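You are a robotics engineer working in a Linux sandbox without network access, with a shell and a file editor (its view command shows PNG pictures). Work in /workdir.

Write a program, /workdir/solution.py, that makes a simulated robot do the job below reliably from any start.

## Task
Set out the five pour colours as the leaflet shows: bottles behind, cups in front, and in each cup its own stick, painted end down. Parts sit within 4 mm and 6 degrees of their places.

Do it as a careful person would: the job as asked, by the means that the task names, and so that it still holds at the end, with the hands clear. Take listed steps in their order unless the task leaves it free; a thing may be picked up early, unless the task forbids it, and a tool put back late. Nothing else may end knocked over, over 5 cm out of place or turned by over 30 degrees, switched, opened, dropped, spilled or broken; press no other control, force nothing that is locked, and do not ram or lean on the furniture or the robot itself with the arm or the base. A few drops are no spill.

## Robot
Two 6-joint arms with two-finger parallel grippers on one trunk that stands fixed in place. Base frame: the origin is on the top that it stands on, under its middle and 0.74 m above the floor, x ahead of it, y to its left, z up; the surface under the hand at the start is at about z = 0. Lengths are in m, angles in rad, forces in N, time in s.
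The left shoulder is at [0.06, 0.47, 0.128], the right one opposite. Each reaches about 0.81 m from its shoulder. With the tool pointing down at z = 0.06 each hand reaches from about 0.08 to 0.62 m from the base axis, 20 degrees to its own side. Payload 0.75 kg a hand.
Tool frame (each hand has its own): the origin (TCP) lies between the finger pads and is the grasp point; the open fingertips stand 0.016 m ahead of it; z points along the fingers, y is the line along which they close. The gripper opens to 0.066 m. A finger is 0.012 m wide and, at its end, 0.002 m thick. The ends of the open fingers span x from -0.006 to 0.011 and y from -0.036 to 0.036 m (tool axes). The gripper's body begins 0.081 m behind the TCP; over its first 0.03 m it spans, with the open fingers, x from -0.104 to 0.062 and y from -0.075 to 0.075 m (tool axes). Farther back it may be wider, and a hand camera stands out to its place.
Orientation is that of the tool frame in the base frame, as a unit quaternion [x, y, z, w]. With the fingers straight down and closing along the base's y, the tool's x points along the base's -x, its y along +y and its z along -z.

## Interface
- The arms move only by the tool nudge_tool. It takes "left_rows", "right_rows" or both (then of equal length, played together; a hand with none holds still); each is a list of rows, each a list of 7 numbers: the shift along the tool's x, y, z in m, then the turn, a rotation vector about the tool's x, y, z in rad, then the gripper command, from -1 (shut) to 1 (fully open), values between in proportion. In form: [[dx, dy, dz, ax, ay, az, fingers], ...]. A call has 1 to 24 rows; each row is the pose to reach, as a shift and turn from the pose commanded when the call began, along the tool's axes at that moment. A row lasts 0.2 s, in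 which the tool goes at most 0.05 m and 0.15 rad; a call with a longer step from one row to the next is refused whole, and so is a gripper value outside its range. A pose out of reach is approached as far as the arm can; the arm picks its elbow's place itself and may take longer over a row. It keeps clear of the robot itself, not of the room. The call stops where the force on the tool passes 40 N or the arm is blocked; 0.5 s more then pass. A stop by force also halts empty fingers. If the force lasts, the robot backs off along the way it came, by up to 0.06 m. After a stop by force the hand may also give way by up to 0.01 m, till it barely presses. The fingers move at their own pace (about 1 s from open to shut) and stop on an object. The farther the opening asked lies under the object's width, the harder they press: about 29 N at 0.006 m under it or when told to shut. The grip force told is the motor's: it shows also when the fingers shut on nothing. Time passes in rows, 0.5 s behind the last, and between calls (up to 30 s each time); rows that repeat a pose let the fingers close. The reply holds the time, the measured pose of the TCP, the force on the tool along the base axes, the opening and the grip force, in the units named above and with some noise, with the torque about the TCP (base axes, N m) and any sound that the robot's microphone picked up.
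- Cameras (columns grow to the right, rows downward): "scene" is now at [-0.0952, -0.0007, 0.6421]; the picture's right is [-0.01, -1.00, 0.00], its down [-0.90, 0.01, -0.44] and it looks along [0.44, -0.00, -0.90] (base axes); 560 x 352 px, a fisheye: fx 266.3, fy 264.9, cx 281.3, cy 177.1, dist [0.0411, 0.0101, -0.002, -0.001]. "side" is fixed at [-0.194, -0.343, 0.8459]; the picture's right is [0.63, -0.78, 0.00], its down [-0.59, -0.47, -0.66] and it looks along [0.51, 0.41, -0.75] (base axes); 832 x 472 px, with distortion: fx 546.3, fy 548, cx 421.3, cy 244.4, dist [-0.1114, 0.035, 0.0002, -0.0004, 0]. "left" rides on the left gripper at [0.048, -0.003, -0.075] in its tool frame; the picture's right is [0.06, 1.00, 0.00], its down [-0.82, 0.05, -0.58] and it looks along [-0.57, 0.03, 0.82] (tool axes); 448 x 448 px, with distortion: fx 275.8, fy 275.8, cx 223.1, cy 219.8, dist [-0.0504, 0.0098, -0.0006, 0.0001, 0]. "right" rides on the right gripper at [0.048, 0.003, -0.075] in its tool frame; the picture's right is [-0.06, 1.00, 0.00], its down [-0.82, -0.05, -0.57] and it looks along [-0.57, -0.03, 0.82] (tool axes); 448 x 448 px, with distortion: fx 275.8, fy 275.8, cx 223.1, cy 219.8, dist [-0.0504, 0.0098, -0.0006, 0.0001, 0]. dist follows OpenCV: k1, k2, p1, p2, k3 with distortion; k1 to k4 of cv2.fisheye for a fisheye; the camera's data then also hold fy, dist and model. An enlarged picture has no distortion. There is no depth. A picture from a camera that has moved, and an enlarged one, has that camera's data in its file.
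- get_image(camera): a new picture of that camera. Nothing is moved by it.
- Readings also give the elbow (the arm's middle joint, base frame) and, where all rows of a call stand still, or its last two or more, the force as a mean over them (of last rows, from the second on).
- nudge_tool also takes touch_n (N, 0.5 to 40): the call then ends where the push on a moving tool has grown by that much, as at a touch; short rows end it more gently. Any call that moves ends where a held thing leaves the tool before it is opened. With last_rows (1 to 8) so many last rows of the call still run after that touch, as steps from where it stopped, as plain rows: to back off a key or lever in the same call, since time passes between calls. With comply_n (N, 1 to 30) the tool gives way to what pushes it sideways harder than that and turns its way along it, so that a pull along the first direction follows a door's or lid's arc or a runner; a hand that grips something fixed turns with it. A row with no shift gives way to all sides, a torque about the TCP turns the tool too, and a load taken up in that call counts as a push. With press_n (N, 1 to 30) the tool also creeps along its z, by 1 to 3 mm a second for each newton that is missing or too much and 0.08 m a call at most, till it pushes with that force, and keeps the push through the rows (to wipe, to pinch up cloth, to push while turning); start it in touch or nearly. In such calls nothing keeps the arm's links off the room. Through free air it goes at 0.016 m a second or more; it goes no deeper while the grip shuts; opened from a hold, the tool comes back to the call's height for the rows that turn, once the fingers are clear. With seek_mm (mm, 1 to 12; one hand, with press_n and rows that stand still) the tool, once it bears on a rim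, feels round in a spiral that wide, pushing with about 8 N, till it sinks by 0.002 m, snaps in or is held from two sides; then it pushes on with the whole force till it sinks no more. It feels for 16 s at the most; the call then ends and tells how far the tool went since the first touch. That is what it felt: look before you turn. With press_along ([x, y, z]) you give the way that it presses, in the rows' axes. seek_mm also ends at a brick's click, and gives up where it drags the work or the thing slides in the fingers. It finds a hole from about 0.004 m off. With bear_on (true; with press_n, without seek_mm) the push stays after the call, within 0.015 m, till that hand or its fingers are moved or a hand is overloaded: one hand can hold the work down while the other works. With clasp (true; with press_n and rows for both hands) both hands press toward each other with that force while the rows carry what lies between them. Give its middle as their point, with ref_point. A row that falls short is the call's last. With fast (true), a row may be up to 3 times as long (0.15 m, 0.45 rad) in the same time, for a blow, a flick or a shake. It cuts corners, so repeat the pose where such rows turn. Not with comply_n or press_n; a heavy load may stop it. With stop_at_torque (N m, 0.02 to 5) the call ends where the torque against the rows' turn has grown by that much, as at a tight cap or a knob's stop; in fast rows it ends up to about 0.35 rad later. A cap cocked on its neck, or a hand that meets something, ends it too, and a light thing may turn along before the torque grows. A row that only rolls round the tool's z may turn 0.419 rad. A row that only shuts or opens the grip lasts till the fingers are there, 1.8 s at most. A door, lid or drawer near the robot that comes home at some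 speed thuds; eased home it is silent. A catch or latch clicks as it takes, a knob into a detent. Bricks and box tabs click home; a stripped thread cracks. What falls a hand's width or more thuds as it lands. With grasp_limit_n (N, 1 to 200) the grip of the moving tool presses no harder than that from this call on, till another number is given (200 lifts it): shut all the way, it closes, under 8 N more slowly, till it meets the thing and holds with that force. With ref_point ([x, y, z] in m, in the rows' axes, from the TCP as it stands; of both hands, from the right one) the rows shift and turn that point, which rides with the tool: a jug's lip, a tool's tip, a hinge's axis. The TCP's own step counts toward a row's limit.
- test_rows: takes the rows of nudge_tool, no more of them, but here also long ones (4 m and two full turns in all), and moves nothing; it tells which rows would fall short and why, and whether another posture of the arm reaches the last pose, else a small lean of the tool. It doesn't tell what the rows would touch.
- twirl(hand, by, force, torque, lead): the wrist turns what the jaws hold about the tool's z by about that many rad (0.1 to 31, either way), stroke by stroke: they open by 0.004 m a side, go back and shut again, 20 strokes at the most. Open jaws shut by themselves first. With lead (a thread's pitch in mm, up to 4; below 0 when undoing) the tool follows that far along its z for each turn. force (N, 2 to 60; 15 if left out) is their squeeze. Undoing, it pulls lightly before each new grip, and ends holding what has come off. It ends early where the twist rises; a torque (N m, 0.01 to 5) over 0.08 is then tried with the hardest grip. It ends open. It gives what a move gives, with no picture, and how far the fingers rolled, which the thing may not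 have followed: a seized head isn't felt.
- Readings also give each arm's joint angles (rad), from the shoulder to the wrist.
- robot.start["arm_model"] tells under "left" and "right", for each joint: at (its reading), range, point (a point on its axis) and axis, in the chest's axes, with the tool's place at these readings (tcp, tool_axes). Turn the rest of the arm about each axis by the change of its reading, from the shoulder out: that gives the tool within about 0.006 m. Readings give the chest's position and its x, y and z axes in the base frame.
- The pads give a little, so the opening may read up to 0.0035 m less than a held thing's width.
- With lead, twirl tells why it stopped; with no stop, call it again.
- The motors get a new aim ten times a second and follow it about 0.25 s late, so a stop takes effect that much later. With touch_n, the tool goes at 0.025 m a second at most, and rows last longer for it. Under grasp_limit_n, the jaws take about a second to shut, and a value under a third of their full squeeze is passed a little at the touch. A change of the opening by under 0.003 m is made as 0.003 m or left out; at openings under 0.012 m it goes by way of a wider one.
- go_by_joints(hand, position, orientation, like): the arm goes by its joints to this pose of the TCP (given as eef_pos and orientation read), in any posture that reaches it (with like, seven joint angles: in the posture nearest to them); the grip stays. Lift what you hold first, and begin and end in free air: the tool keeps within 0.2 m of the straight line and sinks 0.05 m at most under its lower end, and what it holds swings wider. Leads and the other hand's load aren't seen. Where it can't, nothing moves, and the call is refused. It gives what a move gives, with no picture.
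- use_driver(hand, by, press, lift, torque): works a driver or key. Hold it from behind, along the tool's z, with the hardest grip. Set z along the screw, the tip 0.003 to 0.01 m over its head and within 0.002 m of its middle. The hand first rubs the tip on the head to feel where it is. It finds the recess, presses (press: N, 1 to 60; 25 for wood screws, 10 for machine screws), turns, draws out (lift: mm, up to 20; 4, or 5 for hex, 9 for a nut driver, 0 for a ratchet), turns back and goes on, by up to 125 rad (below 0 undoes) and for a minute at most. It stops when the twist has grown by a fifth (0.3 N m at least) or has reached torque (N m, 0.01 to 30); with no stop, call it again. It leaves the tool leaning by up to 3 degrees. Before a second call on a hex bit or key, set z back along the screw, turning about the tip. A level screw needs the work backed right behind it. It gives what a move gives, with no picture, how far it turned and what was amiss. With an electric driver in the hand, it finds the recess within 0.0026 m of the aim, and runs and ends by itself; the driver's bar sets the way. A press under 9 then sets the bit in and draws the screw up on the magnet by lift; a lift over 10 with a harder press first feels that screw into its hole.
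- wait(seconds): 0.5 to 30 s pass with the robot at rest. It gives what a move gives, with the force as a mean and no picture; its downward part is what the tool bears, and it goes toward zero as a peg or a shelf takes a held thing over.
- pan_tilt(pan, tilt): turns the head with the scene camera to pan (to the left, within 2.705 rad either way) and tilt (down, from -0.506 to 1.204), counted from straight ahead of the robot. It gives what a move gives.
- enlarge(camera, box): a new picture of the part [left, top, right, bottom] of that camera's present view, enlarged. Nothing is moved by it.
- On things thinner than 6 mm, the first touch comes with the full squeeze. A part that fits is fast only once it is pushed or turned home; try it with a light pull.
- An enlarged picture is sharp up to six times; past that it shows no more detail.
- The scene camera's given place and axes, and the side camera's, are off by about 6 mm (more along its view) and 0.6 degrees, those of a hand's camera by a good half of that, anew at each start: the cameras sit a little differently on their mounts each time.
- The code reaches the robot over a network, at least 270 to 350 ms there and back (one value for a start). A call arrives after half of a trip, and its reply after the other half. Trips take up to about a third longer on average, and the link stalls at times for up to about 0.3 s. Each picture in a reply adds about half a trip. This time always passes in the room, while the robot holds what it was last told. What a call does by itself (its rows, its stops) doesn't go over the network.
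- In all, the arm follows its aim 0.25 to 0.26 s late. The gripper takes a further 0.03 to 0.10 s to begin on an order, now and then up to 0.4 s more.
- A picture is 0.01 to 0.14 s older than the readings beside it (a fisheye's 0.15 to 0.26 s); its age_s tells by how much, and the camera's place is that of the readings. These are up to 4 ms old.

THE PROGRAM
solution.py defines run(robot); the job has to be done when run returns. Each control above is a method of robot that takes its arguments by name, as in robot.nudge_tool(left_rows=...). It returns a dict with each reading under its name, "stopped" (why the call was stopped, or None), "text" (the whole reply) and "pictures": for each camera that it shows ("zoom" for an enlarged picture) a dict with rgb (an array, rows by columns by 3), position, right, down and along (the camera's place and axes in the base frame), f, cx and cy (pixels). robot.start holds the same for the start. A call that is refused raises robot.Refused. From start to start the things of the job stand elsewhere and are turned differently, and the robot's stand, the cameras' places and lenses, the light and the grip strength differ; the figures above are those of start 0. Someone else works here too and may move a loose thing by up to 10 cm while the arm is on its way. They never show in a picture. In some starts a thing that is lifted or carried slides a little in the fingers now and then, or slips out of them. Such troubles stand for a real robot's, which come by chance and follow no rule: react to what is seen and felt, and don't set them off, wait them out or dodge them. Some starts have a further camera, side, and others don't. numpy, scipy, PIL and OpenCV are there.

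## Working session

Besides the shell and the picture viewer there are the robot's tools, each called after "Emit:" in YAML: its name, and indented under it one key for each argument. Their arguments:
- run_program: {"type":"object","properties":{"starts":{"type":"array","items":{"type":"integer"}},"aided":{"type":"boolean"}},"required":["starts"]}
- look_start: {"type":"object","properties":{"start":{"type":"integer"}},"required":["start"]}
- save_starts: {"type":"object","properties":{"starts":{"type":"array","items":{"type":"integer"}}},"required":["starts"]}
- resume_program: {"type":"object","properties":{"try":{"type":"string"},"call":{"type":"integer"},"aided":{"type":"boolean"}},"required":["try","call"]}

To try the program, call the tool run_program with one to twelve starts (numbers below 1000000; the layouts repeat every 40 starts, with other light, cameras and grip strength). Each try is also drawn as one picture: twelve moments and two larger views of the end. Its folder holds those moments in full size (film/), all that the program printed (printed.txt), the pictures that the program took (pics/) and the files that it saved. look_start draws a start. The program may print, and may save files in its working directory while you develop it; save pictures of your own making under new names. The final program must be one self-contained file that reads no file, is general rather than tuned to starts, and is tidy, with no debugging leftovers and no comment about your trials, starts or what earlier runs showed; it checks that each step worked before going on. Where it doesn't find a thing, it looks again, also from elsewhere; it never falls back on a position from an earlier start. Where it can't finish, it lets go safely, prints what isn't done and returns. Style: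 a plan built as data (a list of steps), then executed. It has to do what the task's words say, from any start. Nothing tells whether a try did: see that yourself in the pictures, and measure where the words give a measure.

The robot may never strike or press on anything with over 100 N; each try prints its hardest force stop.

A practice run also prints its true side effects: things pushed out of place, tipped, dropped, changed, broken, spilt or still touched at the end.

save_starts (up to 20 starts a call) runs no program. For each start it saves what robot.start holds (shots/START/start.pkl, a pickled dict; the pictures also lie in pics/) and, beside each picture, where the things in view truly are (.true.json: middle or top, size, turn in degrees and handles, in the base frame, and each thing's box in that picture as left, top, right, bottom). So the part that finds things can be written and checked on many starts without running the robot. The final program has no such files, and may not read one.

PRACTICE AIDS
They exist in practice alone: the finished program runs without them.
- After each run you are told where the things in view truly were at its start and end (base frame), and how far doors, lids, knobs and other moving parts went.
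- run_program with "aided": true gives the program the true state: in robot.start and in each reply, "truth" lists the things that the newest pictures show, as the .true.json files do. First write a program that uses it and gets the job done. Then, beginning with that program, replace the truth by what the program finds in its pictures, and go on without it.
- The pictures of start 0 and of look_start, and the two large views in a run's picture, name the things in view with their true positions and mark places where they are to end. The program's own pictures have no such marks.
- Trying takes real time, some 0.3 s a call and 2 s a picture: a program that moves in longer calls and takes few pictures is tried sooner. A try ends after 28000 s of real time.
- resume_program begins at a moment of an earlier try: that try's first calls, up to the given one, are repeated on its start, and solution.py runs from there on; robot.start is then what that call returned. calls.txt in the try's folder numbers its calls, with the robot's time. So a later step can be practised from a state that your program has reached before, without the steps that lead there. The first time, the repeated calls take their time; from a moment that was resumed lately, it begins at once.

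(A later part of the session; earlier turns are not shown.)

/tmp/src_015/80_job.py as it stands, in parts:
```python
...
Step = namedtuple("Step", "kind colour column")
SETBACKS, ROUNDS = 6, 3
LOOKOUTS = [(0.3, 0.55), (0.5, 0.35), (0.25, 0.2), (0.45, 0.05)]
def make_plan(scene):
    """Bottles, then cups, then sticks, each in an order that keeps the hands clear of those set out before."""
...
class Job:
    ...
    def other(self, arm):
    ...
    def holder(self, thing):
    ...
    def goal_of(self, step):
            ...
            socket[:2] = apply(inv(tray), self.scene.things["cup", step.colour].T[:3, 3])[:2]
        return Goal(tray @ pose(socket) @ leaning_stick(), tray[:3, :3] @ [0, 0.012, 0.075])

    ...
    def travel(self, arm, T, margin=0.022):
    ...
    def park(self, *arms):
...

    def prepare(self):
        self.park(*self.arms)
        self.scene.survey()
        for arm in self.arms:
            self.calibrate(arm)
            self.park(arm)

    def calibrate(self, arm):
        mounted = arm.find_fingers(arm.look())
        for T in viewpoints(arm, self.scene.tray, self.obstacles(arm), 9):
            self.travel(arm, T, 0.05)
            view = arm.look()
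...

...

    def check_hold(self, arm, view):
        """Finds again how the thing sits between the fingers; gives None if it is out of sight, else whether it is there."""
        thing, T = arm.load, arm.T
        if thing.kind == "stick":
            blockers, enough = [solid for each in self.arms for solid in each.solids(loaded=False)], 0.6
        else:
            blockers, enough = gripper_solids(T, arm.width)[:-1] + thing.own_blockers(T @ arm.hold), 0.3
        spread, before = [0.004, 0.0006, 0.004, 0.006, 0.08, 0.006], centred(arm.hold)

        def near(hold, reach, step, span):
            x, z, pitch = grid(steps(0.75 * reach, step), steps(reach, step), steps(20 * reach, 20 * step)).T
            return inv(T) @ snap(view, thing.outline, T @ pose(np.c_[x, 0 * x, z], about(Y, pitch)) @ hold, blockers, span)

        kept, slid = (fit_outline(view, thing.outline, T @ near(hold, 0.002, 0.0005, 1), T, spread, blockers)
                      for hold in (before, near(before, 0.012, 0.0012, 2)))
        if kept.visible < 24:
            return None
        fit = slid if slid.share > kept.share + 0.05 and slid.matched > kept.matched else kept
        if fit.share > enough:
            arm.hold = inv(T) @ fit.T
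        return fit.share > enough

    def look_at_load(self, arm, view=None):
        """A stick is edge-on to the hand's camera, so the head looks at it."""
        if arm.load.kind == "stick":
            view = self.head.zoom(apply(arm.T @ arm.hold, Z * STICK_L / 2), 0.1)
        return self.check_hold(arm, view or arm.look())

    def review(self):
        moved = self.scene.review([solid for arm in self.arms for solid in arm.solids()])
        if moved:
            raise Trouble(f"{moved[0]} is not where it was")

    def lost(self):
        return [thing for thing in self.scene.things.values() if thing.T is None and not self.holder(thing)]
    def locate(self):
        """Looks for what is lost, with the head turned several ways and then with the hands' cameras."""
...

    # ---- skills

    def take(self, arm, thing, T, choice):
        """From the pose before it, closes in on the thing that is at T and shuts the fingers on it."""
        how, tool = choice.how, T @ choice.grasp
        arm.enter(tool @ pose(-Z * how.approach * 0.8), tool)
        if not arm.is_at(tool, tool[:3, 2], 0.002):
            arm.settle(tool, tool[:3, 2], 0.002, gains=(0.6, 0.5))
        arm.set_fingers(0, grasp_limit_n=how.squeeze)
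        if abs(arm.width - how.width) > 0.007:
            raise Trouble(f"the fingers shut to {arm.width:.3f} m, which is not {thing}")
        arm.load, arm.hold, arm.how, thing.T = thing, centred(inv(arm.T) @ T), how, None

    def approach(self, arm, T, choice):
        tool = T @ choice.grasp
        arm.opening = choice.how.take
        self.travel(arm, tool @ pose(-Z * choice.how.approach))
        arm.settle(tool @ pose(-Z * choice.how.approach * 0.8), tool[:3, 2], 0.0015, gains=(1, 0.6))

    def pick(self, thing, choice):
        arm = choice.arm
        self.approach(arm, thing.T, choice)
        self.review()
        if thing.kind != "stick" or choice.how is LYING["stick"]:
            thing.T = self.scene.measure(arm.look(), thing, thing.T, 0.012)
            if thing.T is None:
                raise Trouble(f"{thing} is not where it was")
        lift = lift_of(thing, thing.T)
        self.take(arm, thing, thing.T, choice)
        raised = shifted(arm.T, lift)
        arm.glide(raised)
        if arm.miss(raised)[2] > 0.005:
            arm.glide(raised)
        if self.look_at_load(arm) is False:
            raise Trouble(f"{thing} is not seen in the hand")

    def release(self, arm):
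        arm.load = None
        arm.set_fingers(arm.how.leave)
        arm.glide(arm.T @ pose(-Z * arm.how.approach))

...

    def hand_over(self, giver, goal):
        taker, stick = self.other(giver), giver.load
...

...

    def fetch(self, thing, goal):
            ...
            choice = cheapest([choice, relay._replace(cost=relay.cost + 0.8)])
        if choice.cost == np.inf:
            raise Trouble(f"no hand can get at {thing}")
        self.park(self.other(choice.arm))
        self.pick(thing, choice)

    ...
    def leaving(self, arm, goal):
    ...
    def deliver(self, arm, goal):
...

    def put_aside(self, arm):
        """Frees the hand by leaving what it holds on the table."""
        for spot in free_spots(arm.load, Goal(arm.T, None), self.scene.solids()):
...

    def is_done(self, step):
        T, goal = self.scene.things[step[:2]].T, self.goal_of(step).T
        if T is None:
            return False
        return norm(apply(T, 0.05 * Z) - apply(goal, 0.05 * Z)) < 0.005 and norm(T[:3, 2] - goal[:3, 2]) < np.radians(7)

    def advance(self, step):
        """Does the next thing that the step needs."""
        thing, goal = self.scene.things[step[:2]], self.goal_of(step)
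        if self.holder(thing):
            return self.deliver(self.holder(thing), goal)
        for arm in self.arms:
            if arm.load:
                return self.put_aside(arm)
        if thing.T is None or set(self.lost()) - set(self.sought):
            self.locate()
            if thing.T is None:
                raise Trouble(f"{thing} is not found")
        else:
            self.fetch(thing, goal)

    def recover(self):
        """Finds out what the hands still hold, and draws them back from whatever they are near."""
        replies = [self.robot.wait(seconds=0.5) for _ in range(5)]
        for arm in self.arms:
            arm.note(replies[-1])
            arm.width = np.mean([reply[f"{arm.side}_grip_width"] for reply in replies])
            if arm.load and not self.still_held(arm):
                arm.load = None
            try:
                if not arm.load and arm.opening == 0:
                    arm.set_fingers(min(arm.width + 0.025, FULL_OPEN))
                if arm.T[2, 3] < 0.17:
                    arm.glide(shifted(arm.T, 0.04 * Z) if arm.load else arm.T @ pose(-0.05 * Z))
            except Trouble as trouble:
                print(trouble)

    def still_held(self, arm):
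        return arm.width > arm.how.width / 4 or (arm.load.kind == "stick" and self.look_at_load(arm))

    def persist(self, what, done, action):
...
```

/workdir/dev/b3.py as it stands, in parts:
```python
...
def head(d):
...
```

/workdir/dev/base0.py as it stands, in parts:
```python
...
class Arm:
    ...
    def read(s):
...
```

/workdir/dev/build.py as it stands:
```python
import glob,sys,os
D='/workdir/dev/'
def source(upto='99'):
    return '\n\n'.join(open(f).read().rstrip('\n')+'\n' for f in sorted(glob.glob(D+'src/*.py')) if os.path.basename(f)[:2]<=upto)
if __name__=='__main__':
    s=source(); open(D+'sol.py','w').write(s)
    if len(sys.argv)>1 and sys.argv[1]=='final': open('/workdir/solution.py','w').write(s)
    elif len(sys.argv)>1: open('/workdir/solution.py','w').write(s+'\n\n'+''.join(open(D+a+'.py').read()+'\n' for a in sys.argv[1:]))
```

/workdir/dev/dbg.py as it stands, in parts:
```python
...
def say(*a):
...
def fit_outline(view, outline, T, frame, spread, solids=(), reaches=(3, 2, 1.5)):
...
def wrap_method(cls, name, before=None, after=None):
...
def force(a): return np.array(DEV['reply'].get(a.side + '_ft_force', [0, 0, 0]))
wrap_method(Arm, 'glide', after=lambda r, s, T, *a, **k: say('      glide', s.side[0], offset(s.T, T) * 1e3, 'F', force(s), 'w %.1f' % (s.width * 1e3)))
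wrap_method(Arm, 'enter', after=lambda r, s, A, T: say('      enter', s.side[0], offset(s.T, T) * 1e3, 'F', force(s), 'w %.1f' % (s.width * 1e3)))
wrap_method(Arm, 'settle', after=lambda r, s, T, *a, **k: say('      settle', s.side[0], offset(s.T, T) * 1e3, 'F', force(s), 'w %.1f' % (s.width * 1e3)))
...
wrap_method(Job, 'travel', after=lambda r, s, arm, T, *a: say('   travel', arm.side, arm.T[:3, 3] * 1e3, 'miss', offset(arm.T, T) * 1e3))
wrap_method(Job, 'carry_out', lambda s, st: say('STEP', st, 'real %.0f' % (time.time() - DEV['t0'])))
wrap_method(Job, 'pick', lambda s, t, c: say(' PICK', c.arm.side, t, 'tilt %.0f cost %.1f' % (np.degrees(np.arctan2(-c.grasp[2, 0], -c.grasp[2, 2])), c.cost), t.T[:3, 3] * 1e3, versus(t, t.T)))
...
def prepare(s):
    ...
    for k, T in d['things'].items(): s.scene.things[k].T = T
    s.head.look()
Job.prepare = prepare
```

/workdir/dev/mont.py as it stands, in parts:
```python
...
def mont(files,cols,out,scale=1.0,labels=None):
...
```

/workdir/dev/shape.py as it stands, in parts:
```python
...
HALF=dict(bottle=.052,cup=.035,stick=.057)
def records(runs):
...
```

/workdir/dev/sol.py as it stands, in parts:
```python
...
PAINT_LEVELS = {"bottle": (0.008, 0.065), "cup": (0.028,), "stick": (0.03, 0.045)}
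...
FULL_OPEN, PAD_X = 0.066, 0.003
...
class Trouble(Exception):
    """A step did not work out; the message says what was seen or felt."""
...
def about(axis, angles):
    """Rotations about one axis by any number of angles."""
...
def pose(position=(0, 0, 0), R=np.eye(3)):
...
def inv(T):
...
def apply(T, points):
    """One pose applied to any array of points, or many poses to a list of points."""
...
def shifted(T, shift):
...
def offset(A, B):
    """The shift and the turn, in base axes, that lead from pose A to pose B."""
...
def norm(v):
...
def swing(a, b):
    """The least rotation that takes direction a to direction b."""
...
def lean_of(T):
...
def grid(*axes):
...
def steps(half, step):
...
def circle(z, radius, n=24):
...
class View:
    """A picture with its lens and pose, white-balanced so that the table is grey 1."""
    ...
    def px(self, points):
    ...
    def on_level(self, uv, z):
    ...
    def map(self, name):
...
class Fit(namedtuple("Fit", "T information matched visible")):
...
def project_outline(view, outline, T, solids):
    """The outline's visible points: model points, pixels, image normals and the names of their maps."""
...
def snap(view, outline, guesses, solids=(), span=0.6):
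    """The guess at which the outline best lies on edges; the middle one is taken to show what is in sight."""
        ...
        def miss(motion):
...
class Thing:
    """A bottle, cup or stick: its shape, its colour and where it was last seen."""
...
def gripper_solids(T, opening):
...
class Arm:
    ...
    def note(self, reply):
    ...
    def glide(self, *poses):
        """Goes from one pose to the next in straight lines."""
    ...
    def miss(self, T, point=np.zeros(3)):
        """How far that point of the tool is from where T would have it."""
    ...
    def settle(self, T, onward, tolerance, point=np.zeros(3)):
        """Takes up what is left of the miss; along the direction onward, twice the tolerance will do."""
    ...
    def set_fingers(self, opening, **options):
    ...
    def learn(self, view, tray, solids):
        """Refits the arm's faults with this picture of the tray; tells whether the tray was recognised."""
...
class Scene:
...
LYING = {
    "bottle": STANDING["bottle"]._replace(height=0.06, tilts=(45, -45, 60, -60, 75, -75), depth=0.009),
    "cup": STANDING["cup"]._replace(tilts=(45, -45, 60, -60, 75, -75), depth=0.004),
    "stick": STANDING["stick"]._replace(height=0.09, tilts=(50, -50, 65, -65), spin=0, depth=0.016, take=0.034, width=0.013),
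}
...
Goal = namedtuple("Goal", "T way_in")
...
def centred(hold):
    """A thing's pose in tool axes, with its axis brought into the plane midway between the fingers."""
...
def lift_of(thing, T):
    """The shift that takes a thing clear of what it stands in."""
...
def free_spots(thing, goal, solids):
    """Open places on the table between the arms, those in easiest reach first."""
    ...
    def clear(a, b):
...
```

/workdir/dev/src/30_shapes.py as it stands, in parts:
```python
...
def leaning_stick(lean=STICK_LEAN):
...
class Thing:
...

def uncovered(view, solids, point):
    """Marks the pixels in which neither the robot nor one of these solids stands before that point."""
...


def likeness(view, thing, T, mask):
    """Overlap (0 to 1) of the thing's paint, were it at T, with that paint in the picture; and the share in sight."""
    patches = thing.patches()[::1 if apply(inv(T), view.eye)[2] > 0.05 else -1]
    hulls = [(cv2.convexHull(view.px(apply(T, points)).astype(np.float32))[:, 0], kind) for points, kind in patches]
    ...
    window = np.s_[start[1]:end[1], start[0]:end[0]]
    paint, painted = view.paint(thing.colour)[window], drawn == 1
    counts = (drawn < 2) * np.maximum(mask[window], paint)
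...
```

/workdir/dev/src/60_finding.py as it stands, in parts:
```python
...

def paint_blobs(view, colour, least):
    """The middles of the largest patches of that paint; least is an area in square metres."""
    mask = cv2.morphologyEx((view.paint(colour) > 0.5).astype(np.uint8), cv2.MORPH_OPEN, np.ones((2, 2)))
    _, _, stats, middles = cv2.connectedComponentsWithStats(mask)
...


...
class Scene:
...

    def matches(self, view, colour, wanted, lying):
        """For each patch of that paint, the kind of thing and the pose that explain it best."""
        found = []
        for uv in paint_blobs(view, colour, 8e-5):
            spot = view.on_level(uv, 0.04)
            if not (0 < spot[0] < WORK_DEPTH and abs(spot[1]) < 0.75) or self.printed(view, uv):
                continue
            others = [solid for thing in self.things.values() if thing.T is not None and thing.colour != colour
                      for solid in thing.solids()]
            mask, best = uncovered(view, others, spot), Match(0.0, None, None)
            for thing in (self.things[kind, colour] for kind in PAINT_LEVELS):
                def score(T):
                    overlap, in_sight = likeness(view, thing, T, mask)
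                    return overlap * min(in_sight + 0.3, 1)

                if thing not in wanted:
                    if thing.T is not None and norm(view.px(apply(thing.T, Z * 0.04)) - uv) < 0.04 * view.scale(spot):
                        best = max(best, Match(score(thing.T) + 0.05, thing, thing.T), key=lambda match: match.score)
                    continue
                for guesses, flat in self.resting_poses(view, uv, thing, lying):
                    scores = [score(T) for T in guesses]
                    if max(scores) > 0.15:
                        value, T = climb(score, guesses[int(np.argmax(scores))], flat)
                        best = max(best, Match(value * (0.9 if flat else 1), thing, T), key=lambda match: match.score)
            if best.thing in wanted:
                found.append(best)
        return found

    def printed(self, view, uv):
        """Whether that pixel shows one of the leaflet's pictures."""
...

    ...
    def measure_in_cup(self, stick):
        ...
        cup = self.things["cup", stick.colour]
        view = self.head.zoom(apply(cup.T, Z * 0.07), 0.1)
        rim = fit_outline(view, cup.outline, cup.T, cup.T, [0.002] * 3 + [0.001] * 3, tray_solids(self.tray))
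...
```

View /tmp/m.png

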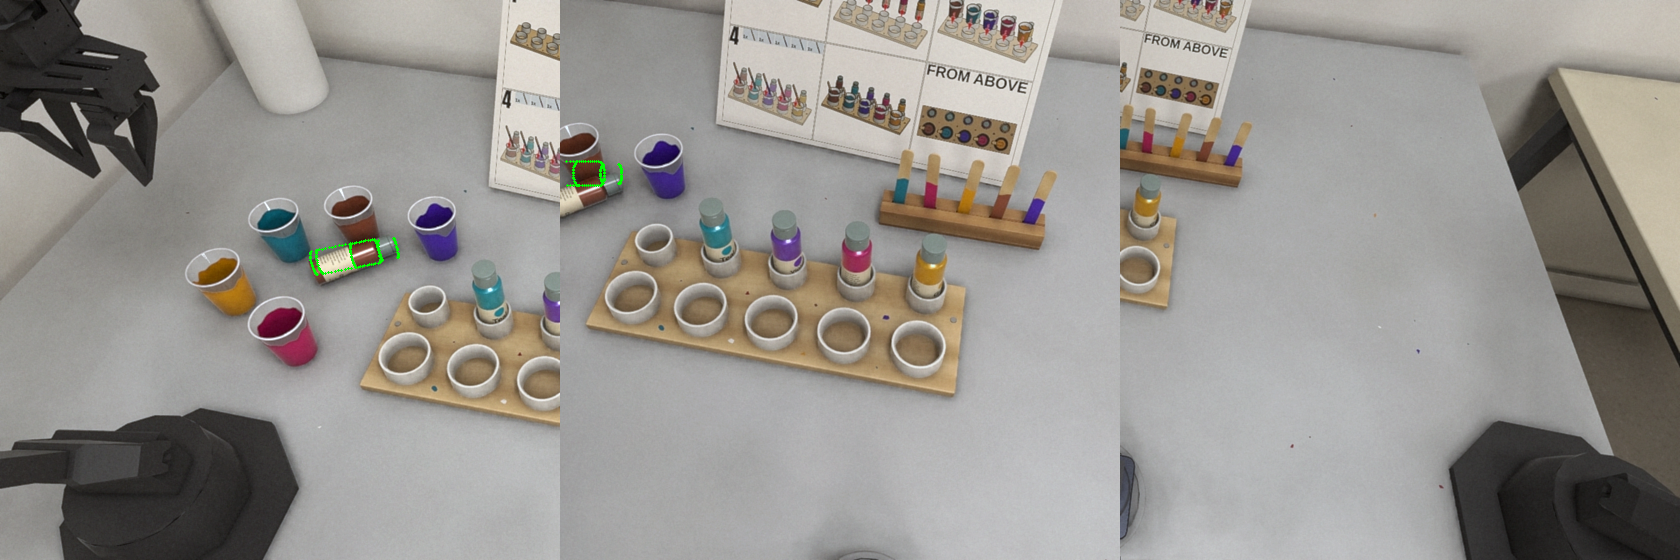

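```bash
cd /workdir/dev; python3 - <<'E'
p='src/60_finding.py'; s=open(p).read()
s=s.replace("view = self.head.zoom(apply(cup.T, Z * 0.07), 0.1)","view = self.head.zoom(apply(cup.T, Z * 0.07), 0.2)")
s=s.replace('''def paint_blobs(view, colour, least):
    """The middles of the largest patches of that paint; least is an area in square metres."""
    mask = cv2.morphologyEx((view.paint(colour) > 0.5)''','''def paint_blobs(view, paint, least):
    """The middles of the largest patches of paint; least is an area in square metres."""
    mask = cv2.morphologyEx((paint > 0.5)''')
a=s.index('    def matches'); b=s.index('    def printed')
s=s[:a]+'''    def matches(self, view, colour, wanted, lying):
        """For each patch of that paint which no known thing accounts for, the thing and pose that explain it best."""
        known = [solid for kind in PAINT_LEVELS if self.things[kind, colour].T is not None
                 for solid in self.things[kind, colour].solids()]
        unexplained = cv2.erode(silhouettes(view, known), np.ones((3, 3)))
        paint, found = view.paint(colour) * unexplained, []
        for uv in paint_blobs(view, paint, 8e-5):
            spot = view.on_level(uv, 0.04)
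            if not (0 < spot[0] < WORK_DEPTH and abs(spot[1]) < 0.75) or self.printed(view, uv):
                continue
            mask, best = uncovered(view, self.loose_solids(), spot) * unexplained, Match(0.0, None, None)
            for thing in (thing for thing in self.things.values() if thing.colour == colour and thing.T is None):
                def score(T):
                    overlap, in_sight = likeness(view, thing, T, mask, paint)
                    return overlap * min(in_sight + 0.3, 1)

                for guesses, flat in self.resting_poses(view, uv, thing, lying):
                    scores = [score(T) for T in guesses]
                    if max(scores) > 0.15:
                        value, T = climb(score, guesses[int(np.argmax(scores))], flat)
                        best = max(best, Match(value * (0.9 if flat else 1), thing, T), key=lambda match: match.score)
            if best.thing in wanted:
                found.append(best)
        return found

'''+s[b:]
open(p,'w').write(s)

p='src/30_shapes.py'; s=open(p).read()
a=s.index('def uncovered'); b=s.index('    patches = thing.patches()')
s=s[:a]+'''def silhouettes(view, solids):
    """0 in the pixels that these solids cover, else 1."""
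    mask = np.ones(view.size[::-1], np.float32)
    for T, half, radius in solids:
        if 0.04 < (T[:3, 3] - view.eye) @ view.T[:3, 2]:
            shell = (grid(*np.c_[-half, half])[:, None] + circle(0, radius, 12)).reshape(-1, 3)
            hull = cv2.convexHull(view.px(apply(T, shell)).astype(np.float32))[:, 0]
            cv2.fillConvexPoly(mask, np.round(np.clip(hull, -4000, 4000)).astype(np.int32), 0.0)
    return mask


def uncovered(view, solids, point):
    """Marks the pixels in which neither the robot nor one of these solids stands before that point."""
    nearer = [solid for solid in solids if norm(solid.T[:3, 3] - view.eye) < norm(point - view.eye)]
    return (1 - view.map("robot")) * silhouettes(view, nearer)


def likeness(view, thing, T, mask, paint=None):
    """Overlap (0 to 1) of the thing's paint, were it at T, with that paint in the picture; and the share in sight."""
'''+s[b:]
s=s.replace("paint, painted = view.paint(thing.colour)[window], drawn == 1","paint, painted = (view.paint(thing.colour) if paint is None else paint)[window], drawn == 1")
open(p,'w').write(s)

p='src/80_job.py'; s=open(p).read()
a=s.index('    def prepare'); b=s.index('    def calibrate')
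s=s[:a]+'''    def prepare(self):
        self.park(*self.arms)
        if self.scene.order is None:
            self.scene.survey()
        for arm in self.arms:
            if len(arm.sightings) < 3:
                self.calibrate(arm)
                self.park(arm)
        return True

'''+s[b:]
a=s.index('    def check_hold'); b=s.index('    def look_at_load')
s=s[:a]+'''    def check_hold(self, arm, view):
        """Finds again how the thing sits between the fingers; gives None if it is out of sight, else whether it is there."""
        thing, T, before = arm.load, arm.T, centred(arm.hold)
        if thing.kind == "stick":
            hands, enough = [solid for each in self.arms for solid in each.solids(loaded=False)], 0.6
        else:
            hands, enough = gripper_solids(T, arm.width)[:-1], 0.35

        def near(hold, reach, step, span):
            x, z, pitch = grid(steps(0.75 * reach, step), steps(reach, step), steps(20 * reach, 20 * step)).T
            guesses = T @ pose(np.c_[x, 0 * x, z], about(Y, pitch)) @ hold
            return inv(T) @ snap(view, thing.outline, guesses, hands + thing.own_blockers(T @ hold), span)

        def refit(hold):
            guess = T @ near(hold, 0.002, 0.0005, 1)
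            spread = [0.004, 0.0006, 0.004, 0.006, 0.08, 0.006]
            return fit_outline(view, thing.outline, guess, T, spread, hands + thing.own_blockers(guess))

        fit = refit(before)
        if fit.visible < 24:
            return None
        seeds = [before]
        if thing.kind != "stick":
            slide, pitch = grid(np.arange(0, 0.04, 0.004), steps(0.8, 0.1)).T
            holds, mask = pose(R=about(Y, pitch)) @ before @ pose(-np.outer(slide, Z)), 1 - view.map("robot")
            seeds.append(max(holds, key=lambda hold: likeness(view, thing, T @ hold, mask)[0]))
        for seed in seeds:
            slid = refit(near(seed, 0.012, 0.0012, 2))
            fit = slid if slid.share > fit.share + 0.05 and slid.matched > fit.matched else fit
        if fit.share > enough:
            arm.hold = inv(T) @ fit.T
        return fit.share > enough

'''+s[b:]
a=s.index('    # ---- skills'); b=s.index('    def hand_over')
s=s[:a]+'''    # ---- skills

    def approach(self, arm, T, choice):
        arm.opening = choice.how.take
        self.travel(arm, T @ choice.grasp @ pose(-Z * choice.how.approach))

    def take(self, arm, thing, T, choice):
        """From the pose before it, closes in on the thing that is at T and shuts the fingers on it."""
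        how, tool = choice.how, T @ choice.grasp
        arm.glide(tool @ pose(-Z * how.approach * 0.8), tool)
        arm.settle(tool, tool[:3, 2], 0.002)
        arm.set_fingers(0, grasp_limit_n=how.squeeze)
        if abs(arm.width - how.width) > 0.007:
            raise Trouble(f"the fingers shut to {arm.width:.3f} m, which is not {thing}")
        arm.load, arm.hold, arm.how, thing.T = thing, centred(inv(arm.T) @ T), how, None

    def pick(self, thing, choice):
        arm = choice.arm
        self.approach(arm, thing.T, choice)
        self.review()
        if thing.kind != "stick" or choice.how is LYING["stick"]:
            thing.T = self.scene.measure(arm.look(), thing, thing.T, 0.012)
            if thing.T is None:
                raise Trouble(f"{thing} is not where it was")
        lift = lift_of(thing, thing.T)
        self.take(arm, thing, thing.T, choice)
        arm.glide(shifted(arm.T, lift))
        if self.look_at_load(arm) is False:
            raise Trouble(f"{thing} is not seen in the hand")

    def release(self, arm):
        arm.load = None
        arm.set_fingers(max(arm.how.leave, min(arm.width + 0.016, FULL_OPEN)))
        arm.glide(arm.T @ pose(-Z * arm.how.approach))

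    def leave(self, arm):
        """Lets go of a thing that stands, and looks where it has come to rest."""
        thing, T = arm.load, arm.T @ arm.hold
        self.release(arm)
        if thing.kind != "stick":
            upright = pose(self.scene.floor(T[:3, 3]), swing(T[:3, 2], Z) @ T[:3, :3])
            thing.T = self.scene.measure(arm.look(), thing, upright, 0.004)
        elif self.scene.things["cup", thing.colour].T is not None:
            self.park(*self.arms)
            thing.T = self.scene.measure_in_cup(thing)

    def lower(self, arm, poses):
        """Takes the load down through these poses; tells whether it got to the last without bearing on something."""
        for T in poses:
            arm.glide(T)
            if arm.miss(T, arm.hold[:3, 3])[2] < -0.006:
                return False
        return True

    def place(self, arm, goal, grasp):
        """Sets the thing down at the goal; grasp tells from which side."""
        thing, target = arm.load, goal.T @ grasp @ arm.hold
        self.travel(arm, shifted(target @ inv(arm.hold), goal.way_in + 0.01 * Z))
        for attempt in range(4):
            view = arm.look()
            if self.look_at_load(arm, view) is False and thing.kind != "stick":
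                raise Trouble(f"{thing} has shifted in the hand")
            arm.learn(view, self.scene.tray, self.scene.loose_solids() + thing.solids(arm.T @ arm.hold))
            T, foot = target @ inv(arm.hold), arm.hold[:3, 3]
            above = shifted(T, goal.way_in)
            if attempt and norm(arm.miss(above, foot)) < 0.004:
                break
            arm.glide(above)
        arm.settle(above, goal.way_in, 0.0018, foot)
        if not self.lower(arm, [shifted(T, goal.way_in / 2), T]):
            raise Trouble(f"{thing} does not go down")
        if thing.kind == "stick":
            arm.settle(T, goal.way_in, 0.0013, foot)
        self.leave(arm)

    def put_aside(self, arm):
        """Frees the hand by lowering what it holds onto an open part of the table until it bears."""
        for spot in free_spots(arm.load, Goal(arm.T, None), self.scene.solids()):
            choice = self.leaving(arm, spot._replace(way_in=0.05 * Z))
            if choice.cost < np.inf:
                poses = shifted(spot.T @ choice.grasp, np.outer(np.linspace(0.05, 0, 6), Z))
                self.travel(arm, poses[0])
                self.lower(arm, poses[1:])
                return self.release(arm)
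        raise Trouble(f"there is no open place to put {arm.load} down")

'''+s[b:]
s=s.replace('''        return Goal(tray @ pose(socket) @ leaning_stick(), tray[:3, :3] @ [0, 0.012, 0.075])''','''        return Goal(tray @ pose(socket + [0, -0.002, 0.0015]) @ leaning_stick(), tray[:3, :3] @ [0, 0.012, 0.075])''')
a=s.index('    def put_aside(self, arm):\n        """Frees the hand by leaving')
s=s[:a]+'''    def is_done(self, step):
        T, goal = self.scene.things[step[:2]].T, self.goal_of(step).T
        if T is None:
            return False
        shift, lean = (0.01, 0.2) if step.kind == "stick" else (0.005, 0.1)
        return norm(apply(T, 0.05 * Z) - apply(goal, 0.05 * Z)) < shift and norm(T[:3, 2] - goal[:3, 2]) < lean

    def advance(self, step):
        """Does the next thing that the step needs; tells whether the step is done."""
        thing, goal = self.scene.things[step[:2]], self.goal_of(step)
        loaded = [arm for arm in self.arms if arm.load]
        if self.holder(thing):
            self.deliver(self.holder(thing), goal)
        elif loaded:
            self.put_aside(loaded[0])
        elif thing.T is None or set(self.lost()) - set(self.sought):
            self.locate()
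            if thing.T is None:
                raise Trouble(f"{thing} is not found")
        else:
            self.fetch(thing, goal)
        return self.is_done(step)

    # ---- setbacks

    def recover(self):
        """Finds out what the hands still hold, and draws them back from whatever they are near."""
        replies = [self.robot.wait(seconds=0.5) for _ in range(5)]
        for arm in self.arms:
            arm.note(replies[-1])
            arm.width = np.mean([reply[f"{arm.side}_grip_width"] for reply in replies])
            try:
                if arm.load and (arm.width > arm.how.width / 4 or arm.load.kind == "stick" and self.look_at_load(arm)):
                    self.secure(arm)
                    continue
                arm.load = None
                if arm.opening == 0:
                    arm.set_fingers(min(arm.width + 0.025, FULL_OPEN))
                if arm.T[2, 3] < 0.17:
                    arm.glide(arm.T @ pose(-0.05 * Z))
            except (Trouble, self.robot.Refused) as trouble:
                print(f"While drawing back: {trouble}")

    def secure(self, arm):
        """Leaves the load where it is if it stands; else lifts it clear, and puts it aside if the hold is not seen."""
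        stick, seen = arm.load.kind == "stick", self.look_at_load(arm)
        T = arm.T @ arm.hold
        height = T[2, 3] - self.scene.floor(T[:3, 3])[2]
        if seen and not stick and height < 0.004 and lean_of(T) < 0.15:
            return self.leave(arm)
        rise = (0.08 if stick else 0.04) - height
        if rise > 0.005:
            arm.glide(shifted(arm.T, min(rise, 0.045) * Z))
        if seen is False and not stick:
            self.put_aside(arm)

    def persist(self, what, action):
        """Repeats the action till it tells that it is finished, recovering from a few setbacks on the way."""
        setbacks = 0
        for _ in range(2 * SETBACKS):
            try:
                if action():
                    return True
            except (Trouble, self.robot.Refused) as trouble:
                print(f"{what}: {trouble}")
                self.recover()
                setbacks += 1
                if setbacks == SETBACKS:
                    break
        return False

    def carry_out(self, step):
        if not self.is_done(step) and (step.kind != "stick" or self.is_done(step._replace(kind="cup"))):
            self.persist(f"{step.colour} {step.kind}", lambda: self.advance(step))

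    def inspect(self):
        """Empties the hands, clears them away and looks the whole table over."""
        for arm in self.arms:
            if arm.load:
                self.put_aside(arm)
        self.park(*self.arms)
        self.scene.review([solid for arm in self.arms for solid in arm.solids()])
        for thing in self.scene.things.values():
            if thing.T is not None and self.scene.in_cup(thing):
                thing.T = self.scene.measure_in_cup(thing)
        return True


def run(robot):
    job = Job(robot)
    if not job.persist("getting ready", job.prepare):
        print("Not done: nothing has been set out.")
        return
    plan = make_plan(job.scene)
    for attempt in range(ROUNDS):
        for step in plan:
            # Sticks would be in the way of bottles and cups, so those that are missing get a second try first.
            missing = any(other.kind != "stick" and not job.is_done(other) for other in plan)
            if attempt or step.kind != "stick" or not missing:
                job.carry_out(step)
        job.persist("looking over", job.inspect)
        undone = [step for step in plan if not job.is_done(step)]
        if not undone:
            break
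    for step in undone:
        print(f"Not done: the {step.colour} {step.kind} is not in its place.")
'''
s=s.replace('''        if choice.cost == np.inf:
            raise Trouble(f"no hand can get at {thing}")''','''        if choice.cost == np.inf:
            thing.T = None
            raise Trouble(f"no hand can get at {thing}")''')
s=s.replace("SETBACKS, ROUNDS = 6, 3","SETBACKS, ROUNDS = 5, 4")
open(p,'w').write(s)

p='dbg.py'; s=open(p).read()
s='\n'.join(l for l in s.split('\n') if "Arm, 'enter'" not in l)
s=s.replace("wrap_method(Arm, 'glide', after=lambda r, s, T, *a, **k: say('      glide', s.side[0], offset(s.T, T) * 1e3,","wrap_method(Arm, 'glide', after=lambda r, s, *T, **k: say('      glide', s.side[0], offset(s.T, T[-1]) * 1e3,")
s=s.replace("    s.head.look()\nJob.prepare","    s.head.look()\n    return True\nJob.prepare")
s=s.replace("wrap_method(Job, 'carry_out', lambda s, st: say(","wrap_method(Job, 'carry_out', lambda s, st: s.is_done(st) or say(")
open(p,'w').write(s)
E
python3 build.py dbg; python3 lo.py; cat hold.py
```

```text
255 0.33 [354.3 489.7  15.5] [ 70.7 -70.7   0. ]
# offline robustness of check_hold on recorded hand pictures: hold.py kind runs...
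from shape import *
kind=sys.argv[1]; rng=np.random.default_rng(0)
class A: pass
job=Job.__new__(Job); bad=0; n=0; ims=[]; t0=time.time()
_f=sol.fit_outline; last={}
def f(*a,**k):
    r=_f(*a,**k); last['g']=last.get('f'); last['f']=r; return r
sol.fit_outline=f
for e in records(sys.argv[2:]):
    if e['kind']!='look' or not e['load'] or e['load'][0]!=kind: continue
    v=View(e['picture'],e['T'],e['white']); out=[]; sh=[]
    for k in range(4):
        a=A(); a.load=Thing(*e['load']); a.T=e['tool']; a.width=e['width']
        d=np.zeros(6) if k==0 else rng.uniform(-1,1,6)*[.005,0,.008,0,.12,0]
        a.hold=twist(d)@e['hold']; ok=job.check_hold(a,v); last['f']=last['f'] if last['f'].share>last['g'].share+.05 else last['g']; sh.append(last['f'].share)
        out.append(apply(a.hold,[[0,0,0],[0,0,.07]]).ravel() if ok else np.full(6,np.nan))
        if k==0: ims.append(crop(dots(bgr(v,1.5),project_outline(v,a.load.outline,last['f'].T,[])[1],1.5),v.px(apply(last['f'].T,Z*.06))*1.5,200))
    out=np.array(out); t=e['truth'].get(e['load']); 
    er=(apply(a.T,out[0,:3]+(out[0,3:]-out[0,:3])/.07*HALF[kind])-apply(e['C'],t['centre']))*1e3 if t and e['C'] is not None else None
    print(e['dir'][-10:],e['picture']['call'],e['load'][1],np.round(sh,2).tolist(),'dev',np.abs(out[1:]-out[0]).max(1)*1e3,'err',er,'tilt %.1f/%s'%(np.degrees(lean_of(a.T@pose(R=swing(Z,unit(out[0,3:]-out[0,:3]))))),t and t['tilt'])); n+=1
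print((time.time()-t0)/n/4); mont(ims[:24],6,'/tmp/m.png')
```

```bash
cd /workdir/dev; cat > hold2.py <<'E'
from shape import *
class A: pass
job=Job.__new__(Job); t0=time.time(); E={'bottle':[],'cup':[]}
_f=sol.fit_outline; F=[]
def f(*a,**k):
    r=_f(*a,**k); F.append(r); return r
sol.fit_outline=f
for e in records(sys.argv[1:]):
    if e['kind']!='look' or not e['load'] or e['load'][0]=='stick': continue
    kind=e['load'][0]; v=View(e['picture'],e['T'],e['white']); F.clear()
    a=A(); a.load=Thing(*e['load']); a.T=e['tool']; a.width=e['width']; a.hold=e['hold']; ok=job.check_hold(a,v); t=e['truth'].get(e['load'])
    er=(apply(a.T@a.hold,Z*HALF[kind])-apply(e['C'],t['centre']))*1e3+[1.2,0,0]; dl=np.degrees(lean_of(a.T@a.hold))-t['tilt']; sh=[round(x.share,2) for x in F]
    E[kind].append([*er,dl,max(sh)])
    if not ok or abs(er).max()>3.5 or abs(dl)>4 or max(sh)<.42 or t['tilt']>10: print(e['dir'][-10:],e['picture']['call'],e['load'],ok,sh,er,'%.1f'%dl,t['tilt'])
np.set_printoptions(precision=2)
for k,x in E.items(): x=np.array(x); print(k,len(x),x.mean(0),x.std(0),x[:,4].min())
print((time.time()-t0)/sum(map(len,E.values())))
E
python3 hold2.py 015_start5 015_start13 015_start4 015_start7
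```

```text
015_start5 242 ('bottle', 'copper') False [0.27, 0.31, 0.28] [  9.1 -14.3  27.3] -25.5 26
015_start5 245 ('bottle', 'copper') True [0.27, 0.24, 0.4] [ 5.1 -5.8 -9. ] -13.3 30
015_start5 682 ('bottle', 'copper') True [0.55, 0.55, 0.55] [ 0.2  0.4 -0.7] 0.3 90
bottle 101 [ 0.14 -0.4   0.2  -0.36  0.57] [1.13 1.73 2.91 2.92 0.07] 0.31
cup 63 [ 0.12  0.5  -0.12 -0.02  0.64] [0.42 0.48 0.55 0.54 0.05] 0.53
0.5432266985497823
```

```bash
cd /workdir/dev; cat > hold3.py <<'E'
from shape import *
ims=[]
for e in records(['015_start5']):
    if e['kind']!='look' or e['picture']['call'] not in(242,245): continue
    v=View(e['picture'],e['T'],e['white']); T=e['tool']; th=Thing(*e['load']); t=e['truth'][e['load']]
    print('centre in tool',apply(inv(T),apply(e['C'],t['centre']))*1e3,'was',apply(e['hold'],Z*.052)*1e3,e['hold'][:3,2])
    slide,pitch,x=grid(np.arange(0,.06,.003),steps(.9,.075),steps(.012,.006)).T
    holds=pose(np.outer(x,X),about(Y,pitch))@centred(e['hold'])@pose(-np.outer(slide,Z)); mask=1-v.map('robot')
    sc=np.array([likeness(v,th,T@h,mask)[0] for h in holds])
    for i in np.argsort(-sc)[:6]:
        f=fit_outline(v,th.outline,T@holds[i],T,[0.004, 0.0006, 0.004, 0.006, 0.08, 0.006],gripper_solids(T,e['width'])[:-1]+th.own_blockers(T@holds[i]),(8,5,3,2,1.5))
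        print('%.2f'%sc[i],slide[i],'%.2f'%pitch[i],x[i],apply(holds[i],Z*.052)*1e3,'%.2f'%f.share,f.matched,apply(inv(T)@f.T,Z*.052)*1e3,'%.0f'%np.degrees(lean_of(f.T)))
        if sc[i]==sc.max(): ims.append(dots(bgr(v,1.5),project_outline(v,th.outline,f.T,[])[1],1.5))
mont(ims,2,'/tmp/m.png')
E
python3 hold3.py
```

```text
centre in tool [39.6 -2.6 33.2] was [11.9 -0.  17.7] [-0.5 -0.  -0.9]
0.70 0.042 0.45 -0.012 [41.  -0.  34.5] 0.53 60 [41.2 -2.9 33.1] 25
0.70 0.03 0.38 0.0 [40.9 -0.  30.9] 0.51 45 [41.2 -2.9 32.8] 25
0.70 0.036000000000000004 0.38 -0.006 [39.6 -0.  34.6] 0.54 54 [41.1 -2.9 32.7] 24
0.69 0.024 0.30 0.006 [40.1 -0.  29.8] 0.51 45 [41.1 -2.9 32.7] 25
0.69 0.036000000000000004 0.45 -0.006 [42.1 -0.  31.1] 0.52 55 [41.2 -2.9 32.7] 25
0.69 0.03 0.30 0.0 [38.5 -0.  33.9] 0.52 46 [41.2 -2.9 32.8] 25
centre in tool [42.3 -2.4 31.2] was [11.9 -0.  17.7] [-0.5 -0.  -0.9]
0.73 0.036000000000000004 0.45 -0.006 [42.1 -0.  31.1] 0.53 51 [43.1 -2.3 30.8] 30
0.73 0.03 0.38 0.0 [40.9 -0.  30.9] 0.54 52 [43.1 -2.3 30.8] 30
0.73 0.042 0.53 -0.012 [43.5 -0.  30.4] 0.52 55 [43.1 -2.3 30.9] 30
0.72 0.03 0.45 0.0 [43.1 -0.  27.7] 0.53 51 [43.1 -2.3 30.8] 30
0.72 0.042 0.45 -0.012 [41.  -0.  34.5] 0.51 56 [43.1 -2.3 31. ] 30
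0.72 0.024 0.30 0.006 [40.1 -0.  29.8] 0.54 52 [43.1 -2.3 30.8] 30
```

View /tmp/m.png

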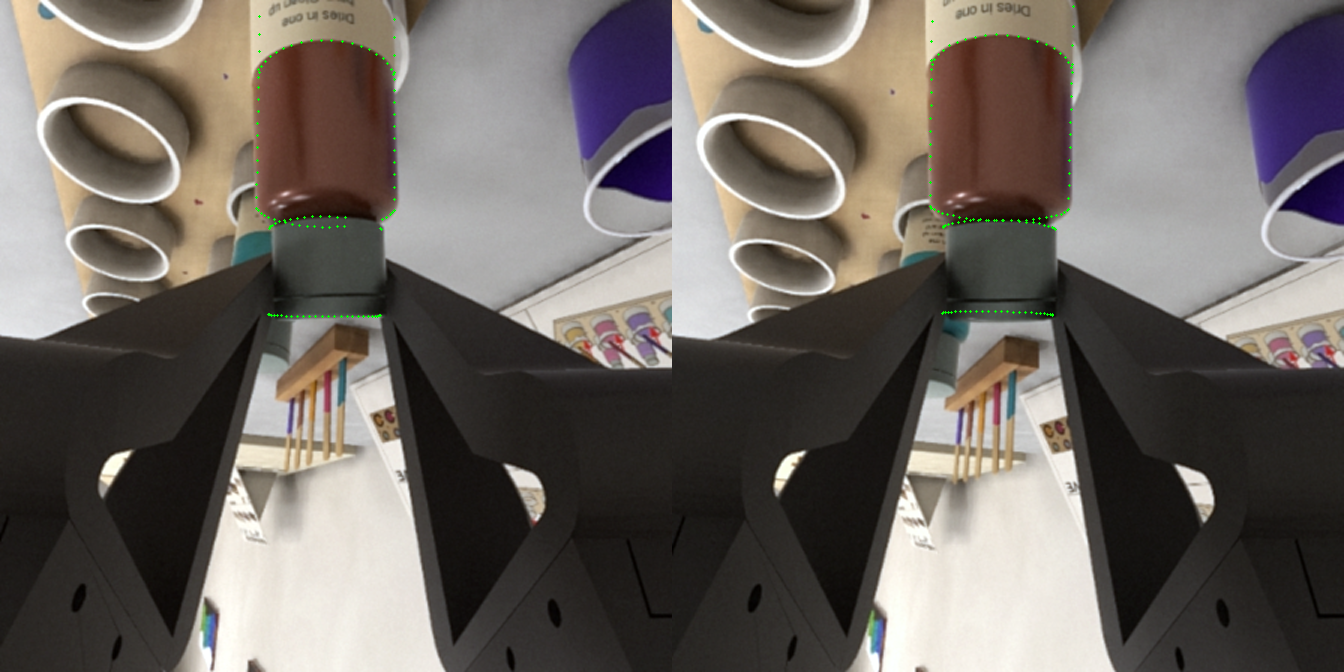

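```bash
cd /workdir/dev; python3 - <<'E'
p='src/80_job.py'; s=open(p).read()
a=s.index('        def refit(hold):'); b=s.index('        if fit.share > enough:')
s=s[:a]+'''        def refit(hold, reaches=(3, 2, 1.5)):
            spread = [0.004, 0.0006, 0.004, 0.006, 0.08, 0.006]
            return fit_outline(view, thing.outline, T @ hold, T, spread, hands + thing.own_blockers(T @ hold), reaches)

        fit = refit(near(before, 0.002, 0.0005, 1))
        if fit.visible < 24:
            return None
        rivals = [refit(near(near(before, 0.012, 0.0012, 2), 0.002, 0.0005, 1))]
        if thing.kind != "stick":
            slide, pitch = grid(np.arange(0, 0.045, 0.004), steps(0.8, 0.1)).T
            holds, mask = pose(R=about(Y, pitch)) @ before @ pose(-np.outer(slide, Z)), 1 - view.map("robot")
            rivals.append(refit(max(holds, key=lambda hold: likeness(view, thing, T @ hold, mask)[0]), (8, 5, 3, 2, 1.5)))
        for rival in rivals:
            fit = rival if rival.share > fit.share + 0.05 and rival.matched > fit.matched else fit
'''+s[b:]
open(p,'w').write(s)
E
python3 build.py dbg; python3 hold2.py 015_start5 015_start13 015_start4 015_start7; python3 -c "
import ast;ast.parse(open('/workdir/solution.py').read())"; ls resume.txt shut.txt
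```

```text
015_start5 242 ('bottle', 'copper') True [0.27, 0.31, 0.35] [-0.2  2.1  2.8] -6.2 26
015_start5 245 ('bottle', 'copper') True [0.27, 0.24, 0.53] [ 1.   0.8 -0.1] 0.1 30
015_start5 682 ('bottle', 'copper') True [0.55, 0.55, 0.55] [ 0.2  0.4 -0.7] 0.3 90
bottle 101 [ 0.01 -0.17  0.05 -0.04  0.58] [0.48 0.91 0.65 0.92 0.06] 0.35
cup 63 [ 0.12  0.5  -0.12 -0.02  0.65] [0.42 0.48 0.55 0.54 0.05] 0.54
0.3879821082440818ls: cannot access 'resume.txt': No such file or directory
ls: cannot access 'shut.txt': No such file or directory
```

```bash
cd /workdir/dev; python3 - <<'E'
p='src/80_job.py'; s=open(p).read()
s=s.replace('''            rivals.append(refit(max(holds, key=lambda hold: likeness(view, thing, T @ hold, mask)[0]), (8, 5, 3, 2, 1.5)))
''','''            rough = refit(max(holds, key=lambda hold: likeness(view, thing, T @ hold, mask)[0]), (12, 8, 5))
            rivals.append(refit(inv(T) @ rough.T, (5, 3, 2, 1.5)))
''')
open(p,'w').write(s)
E
python3 build.py dbg; python3 hold2.py 015_start5; nproc
```

```text
015_start5 242 ('bottle', 'copper') True [0.27, 0.31, 0.46, 0.53] [ 0.3  1.  -3.3] 4.2 26
015_start5 245 ('bottle', 'copper') True [0.27, 0.24, 0.61, 0.69] [ 0.6  0.5 -0.2] 0.2 30
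015_start5 682 ('bottle', 'copper') True [0.55, 0.55, 0.54, 0.55] [ 0.2  0.4 -0.7] 0.3 90
bottle 24 [ 0.1  -0.13 -0.03  0.31  0.57] [0.44 0.82 0.88 1.02 0.07] 0.44
cup 15 [0.22 0.64 0.05 0.08 0.64] [0.34 0.35 0.33 0.56 0.04] 0.6
0.48009711045485276
2
```

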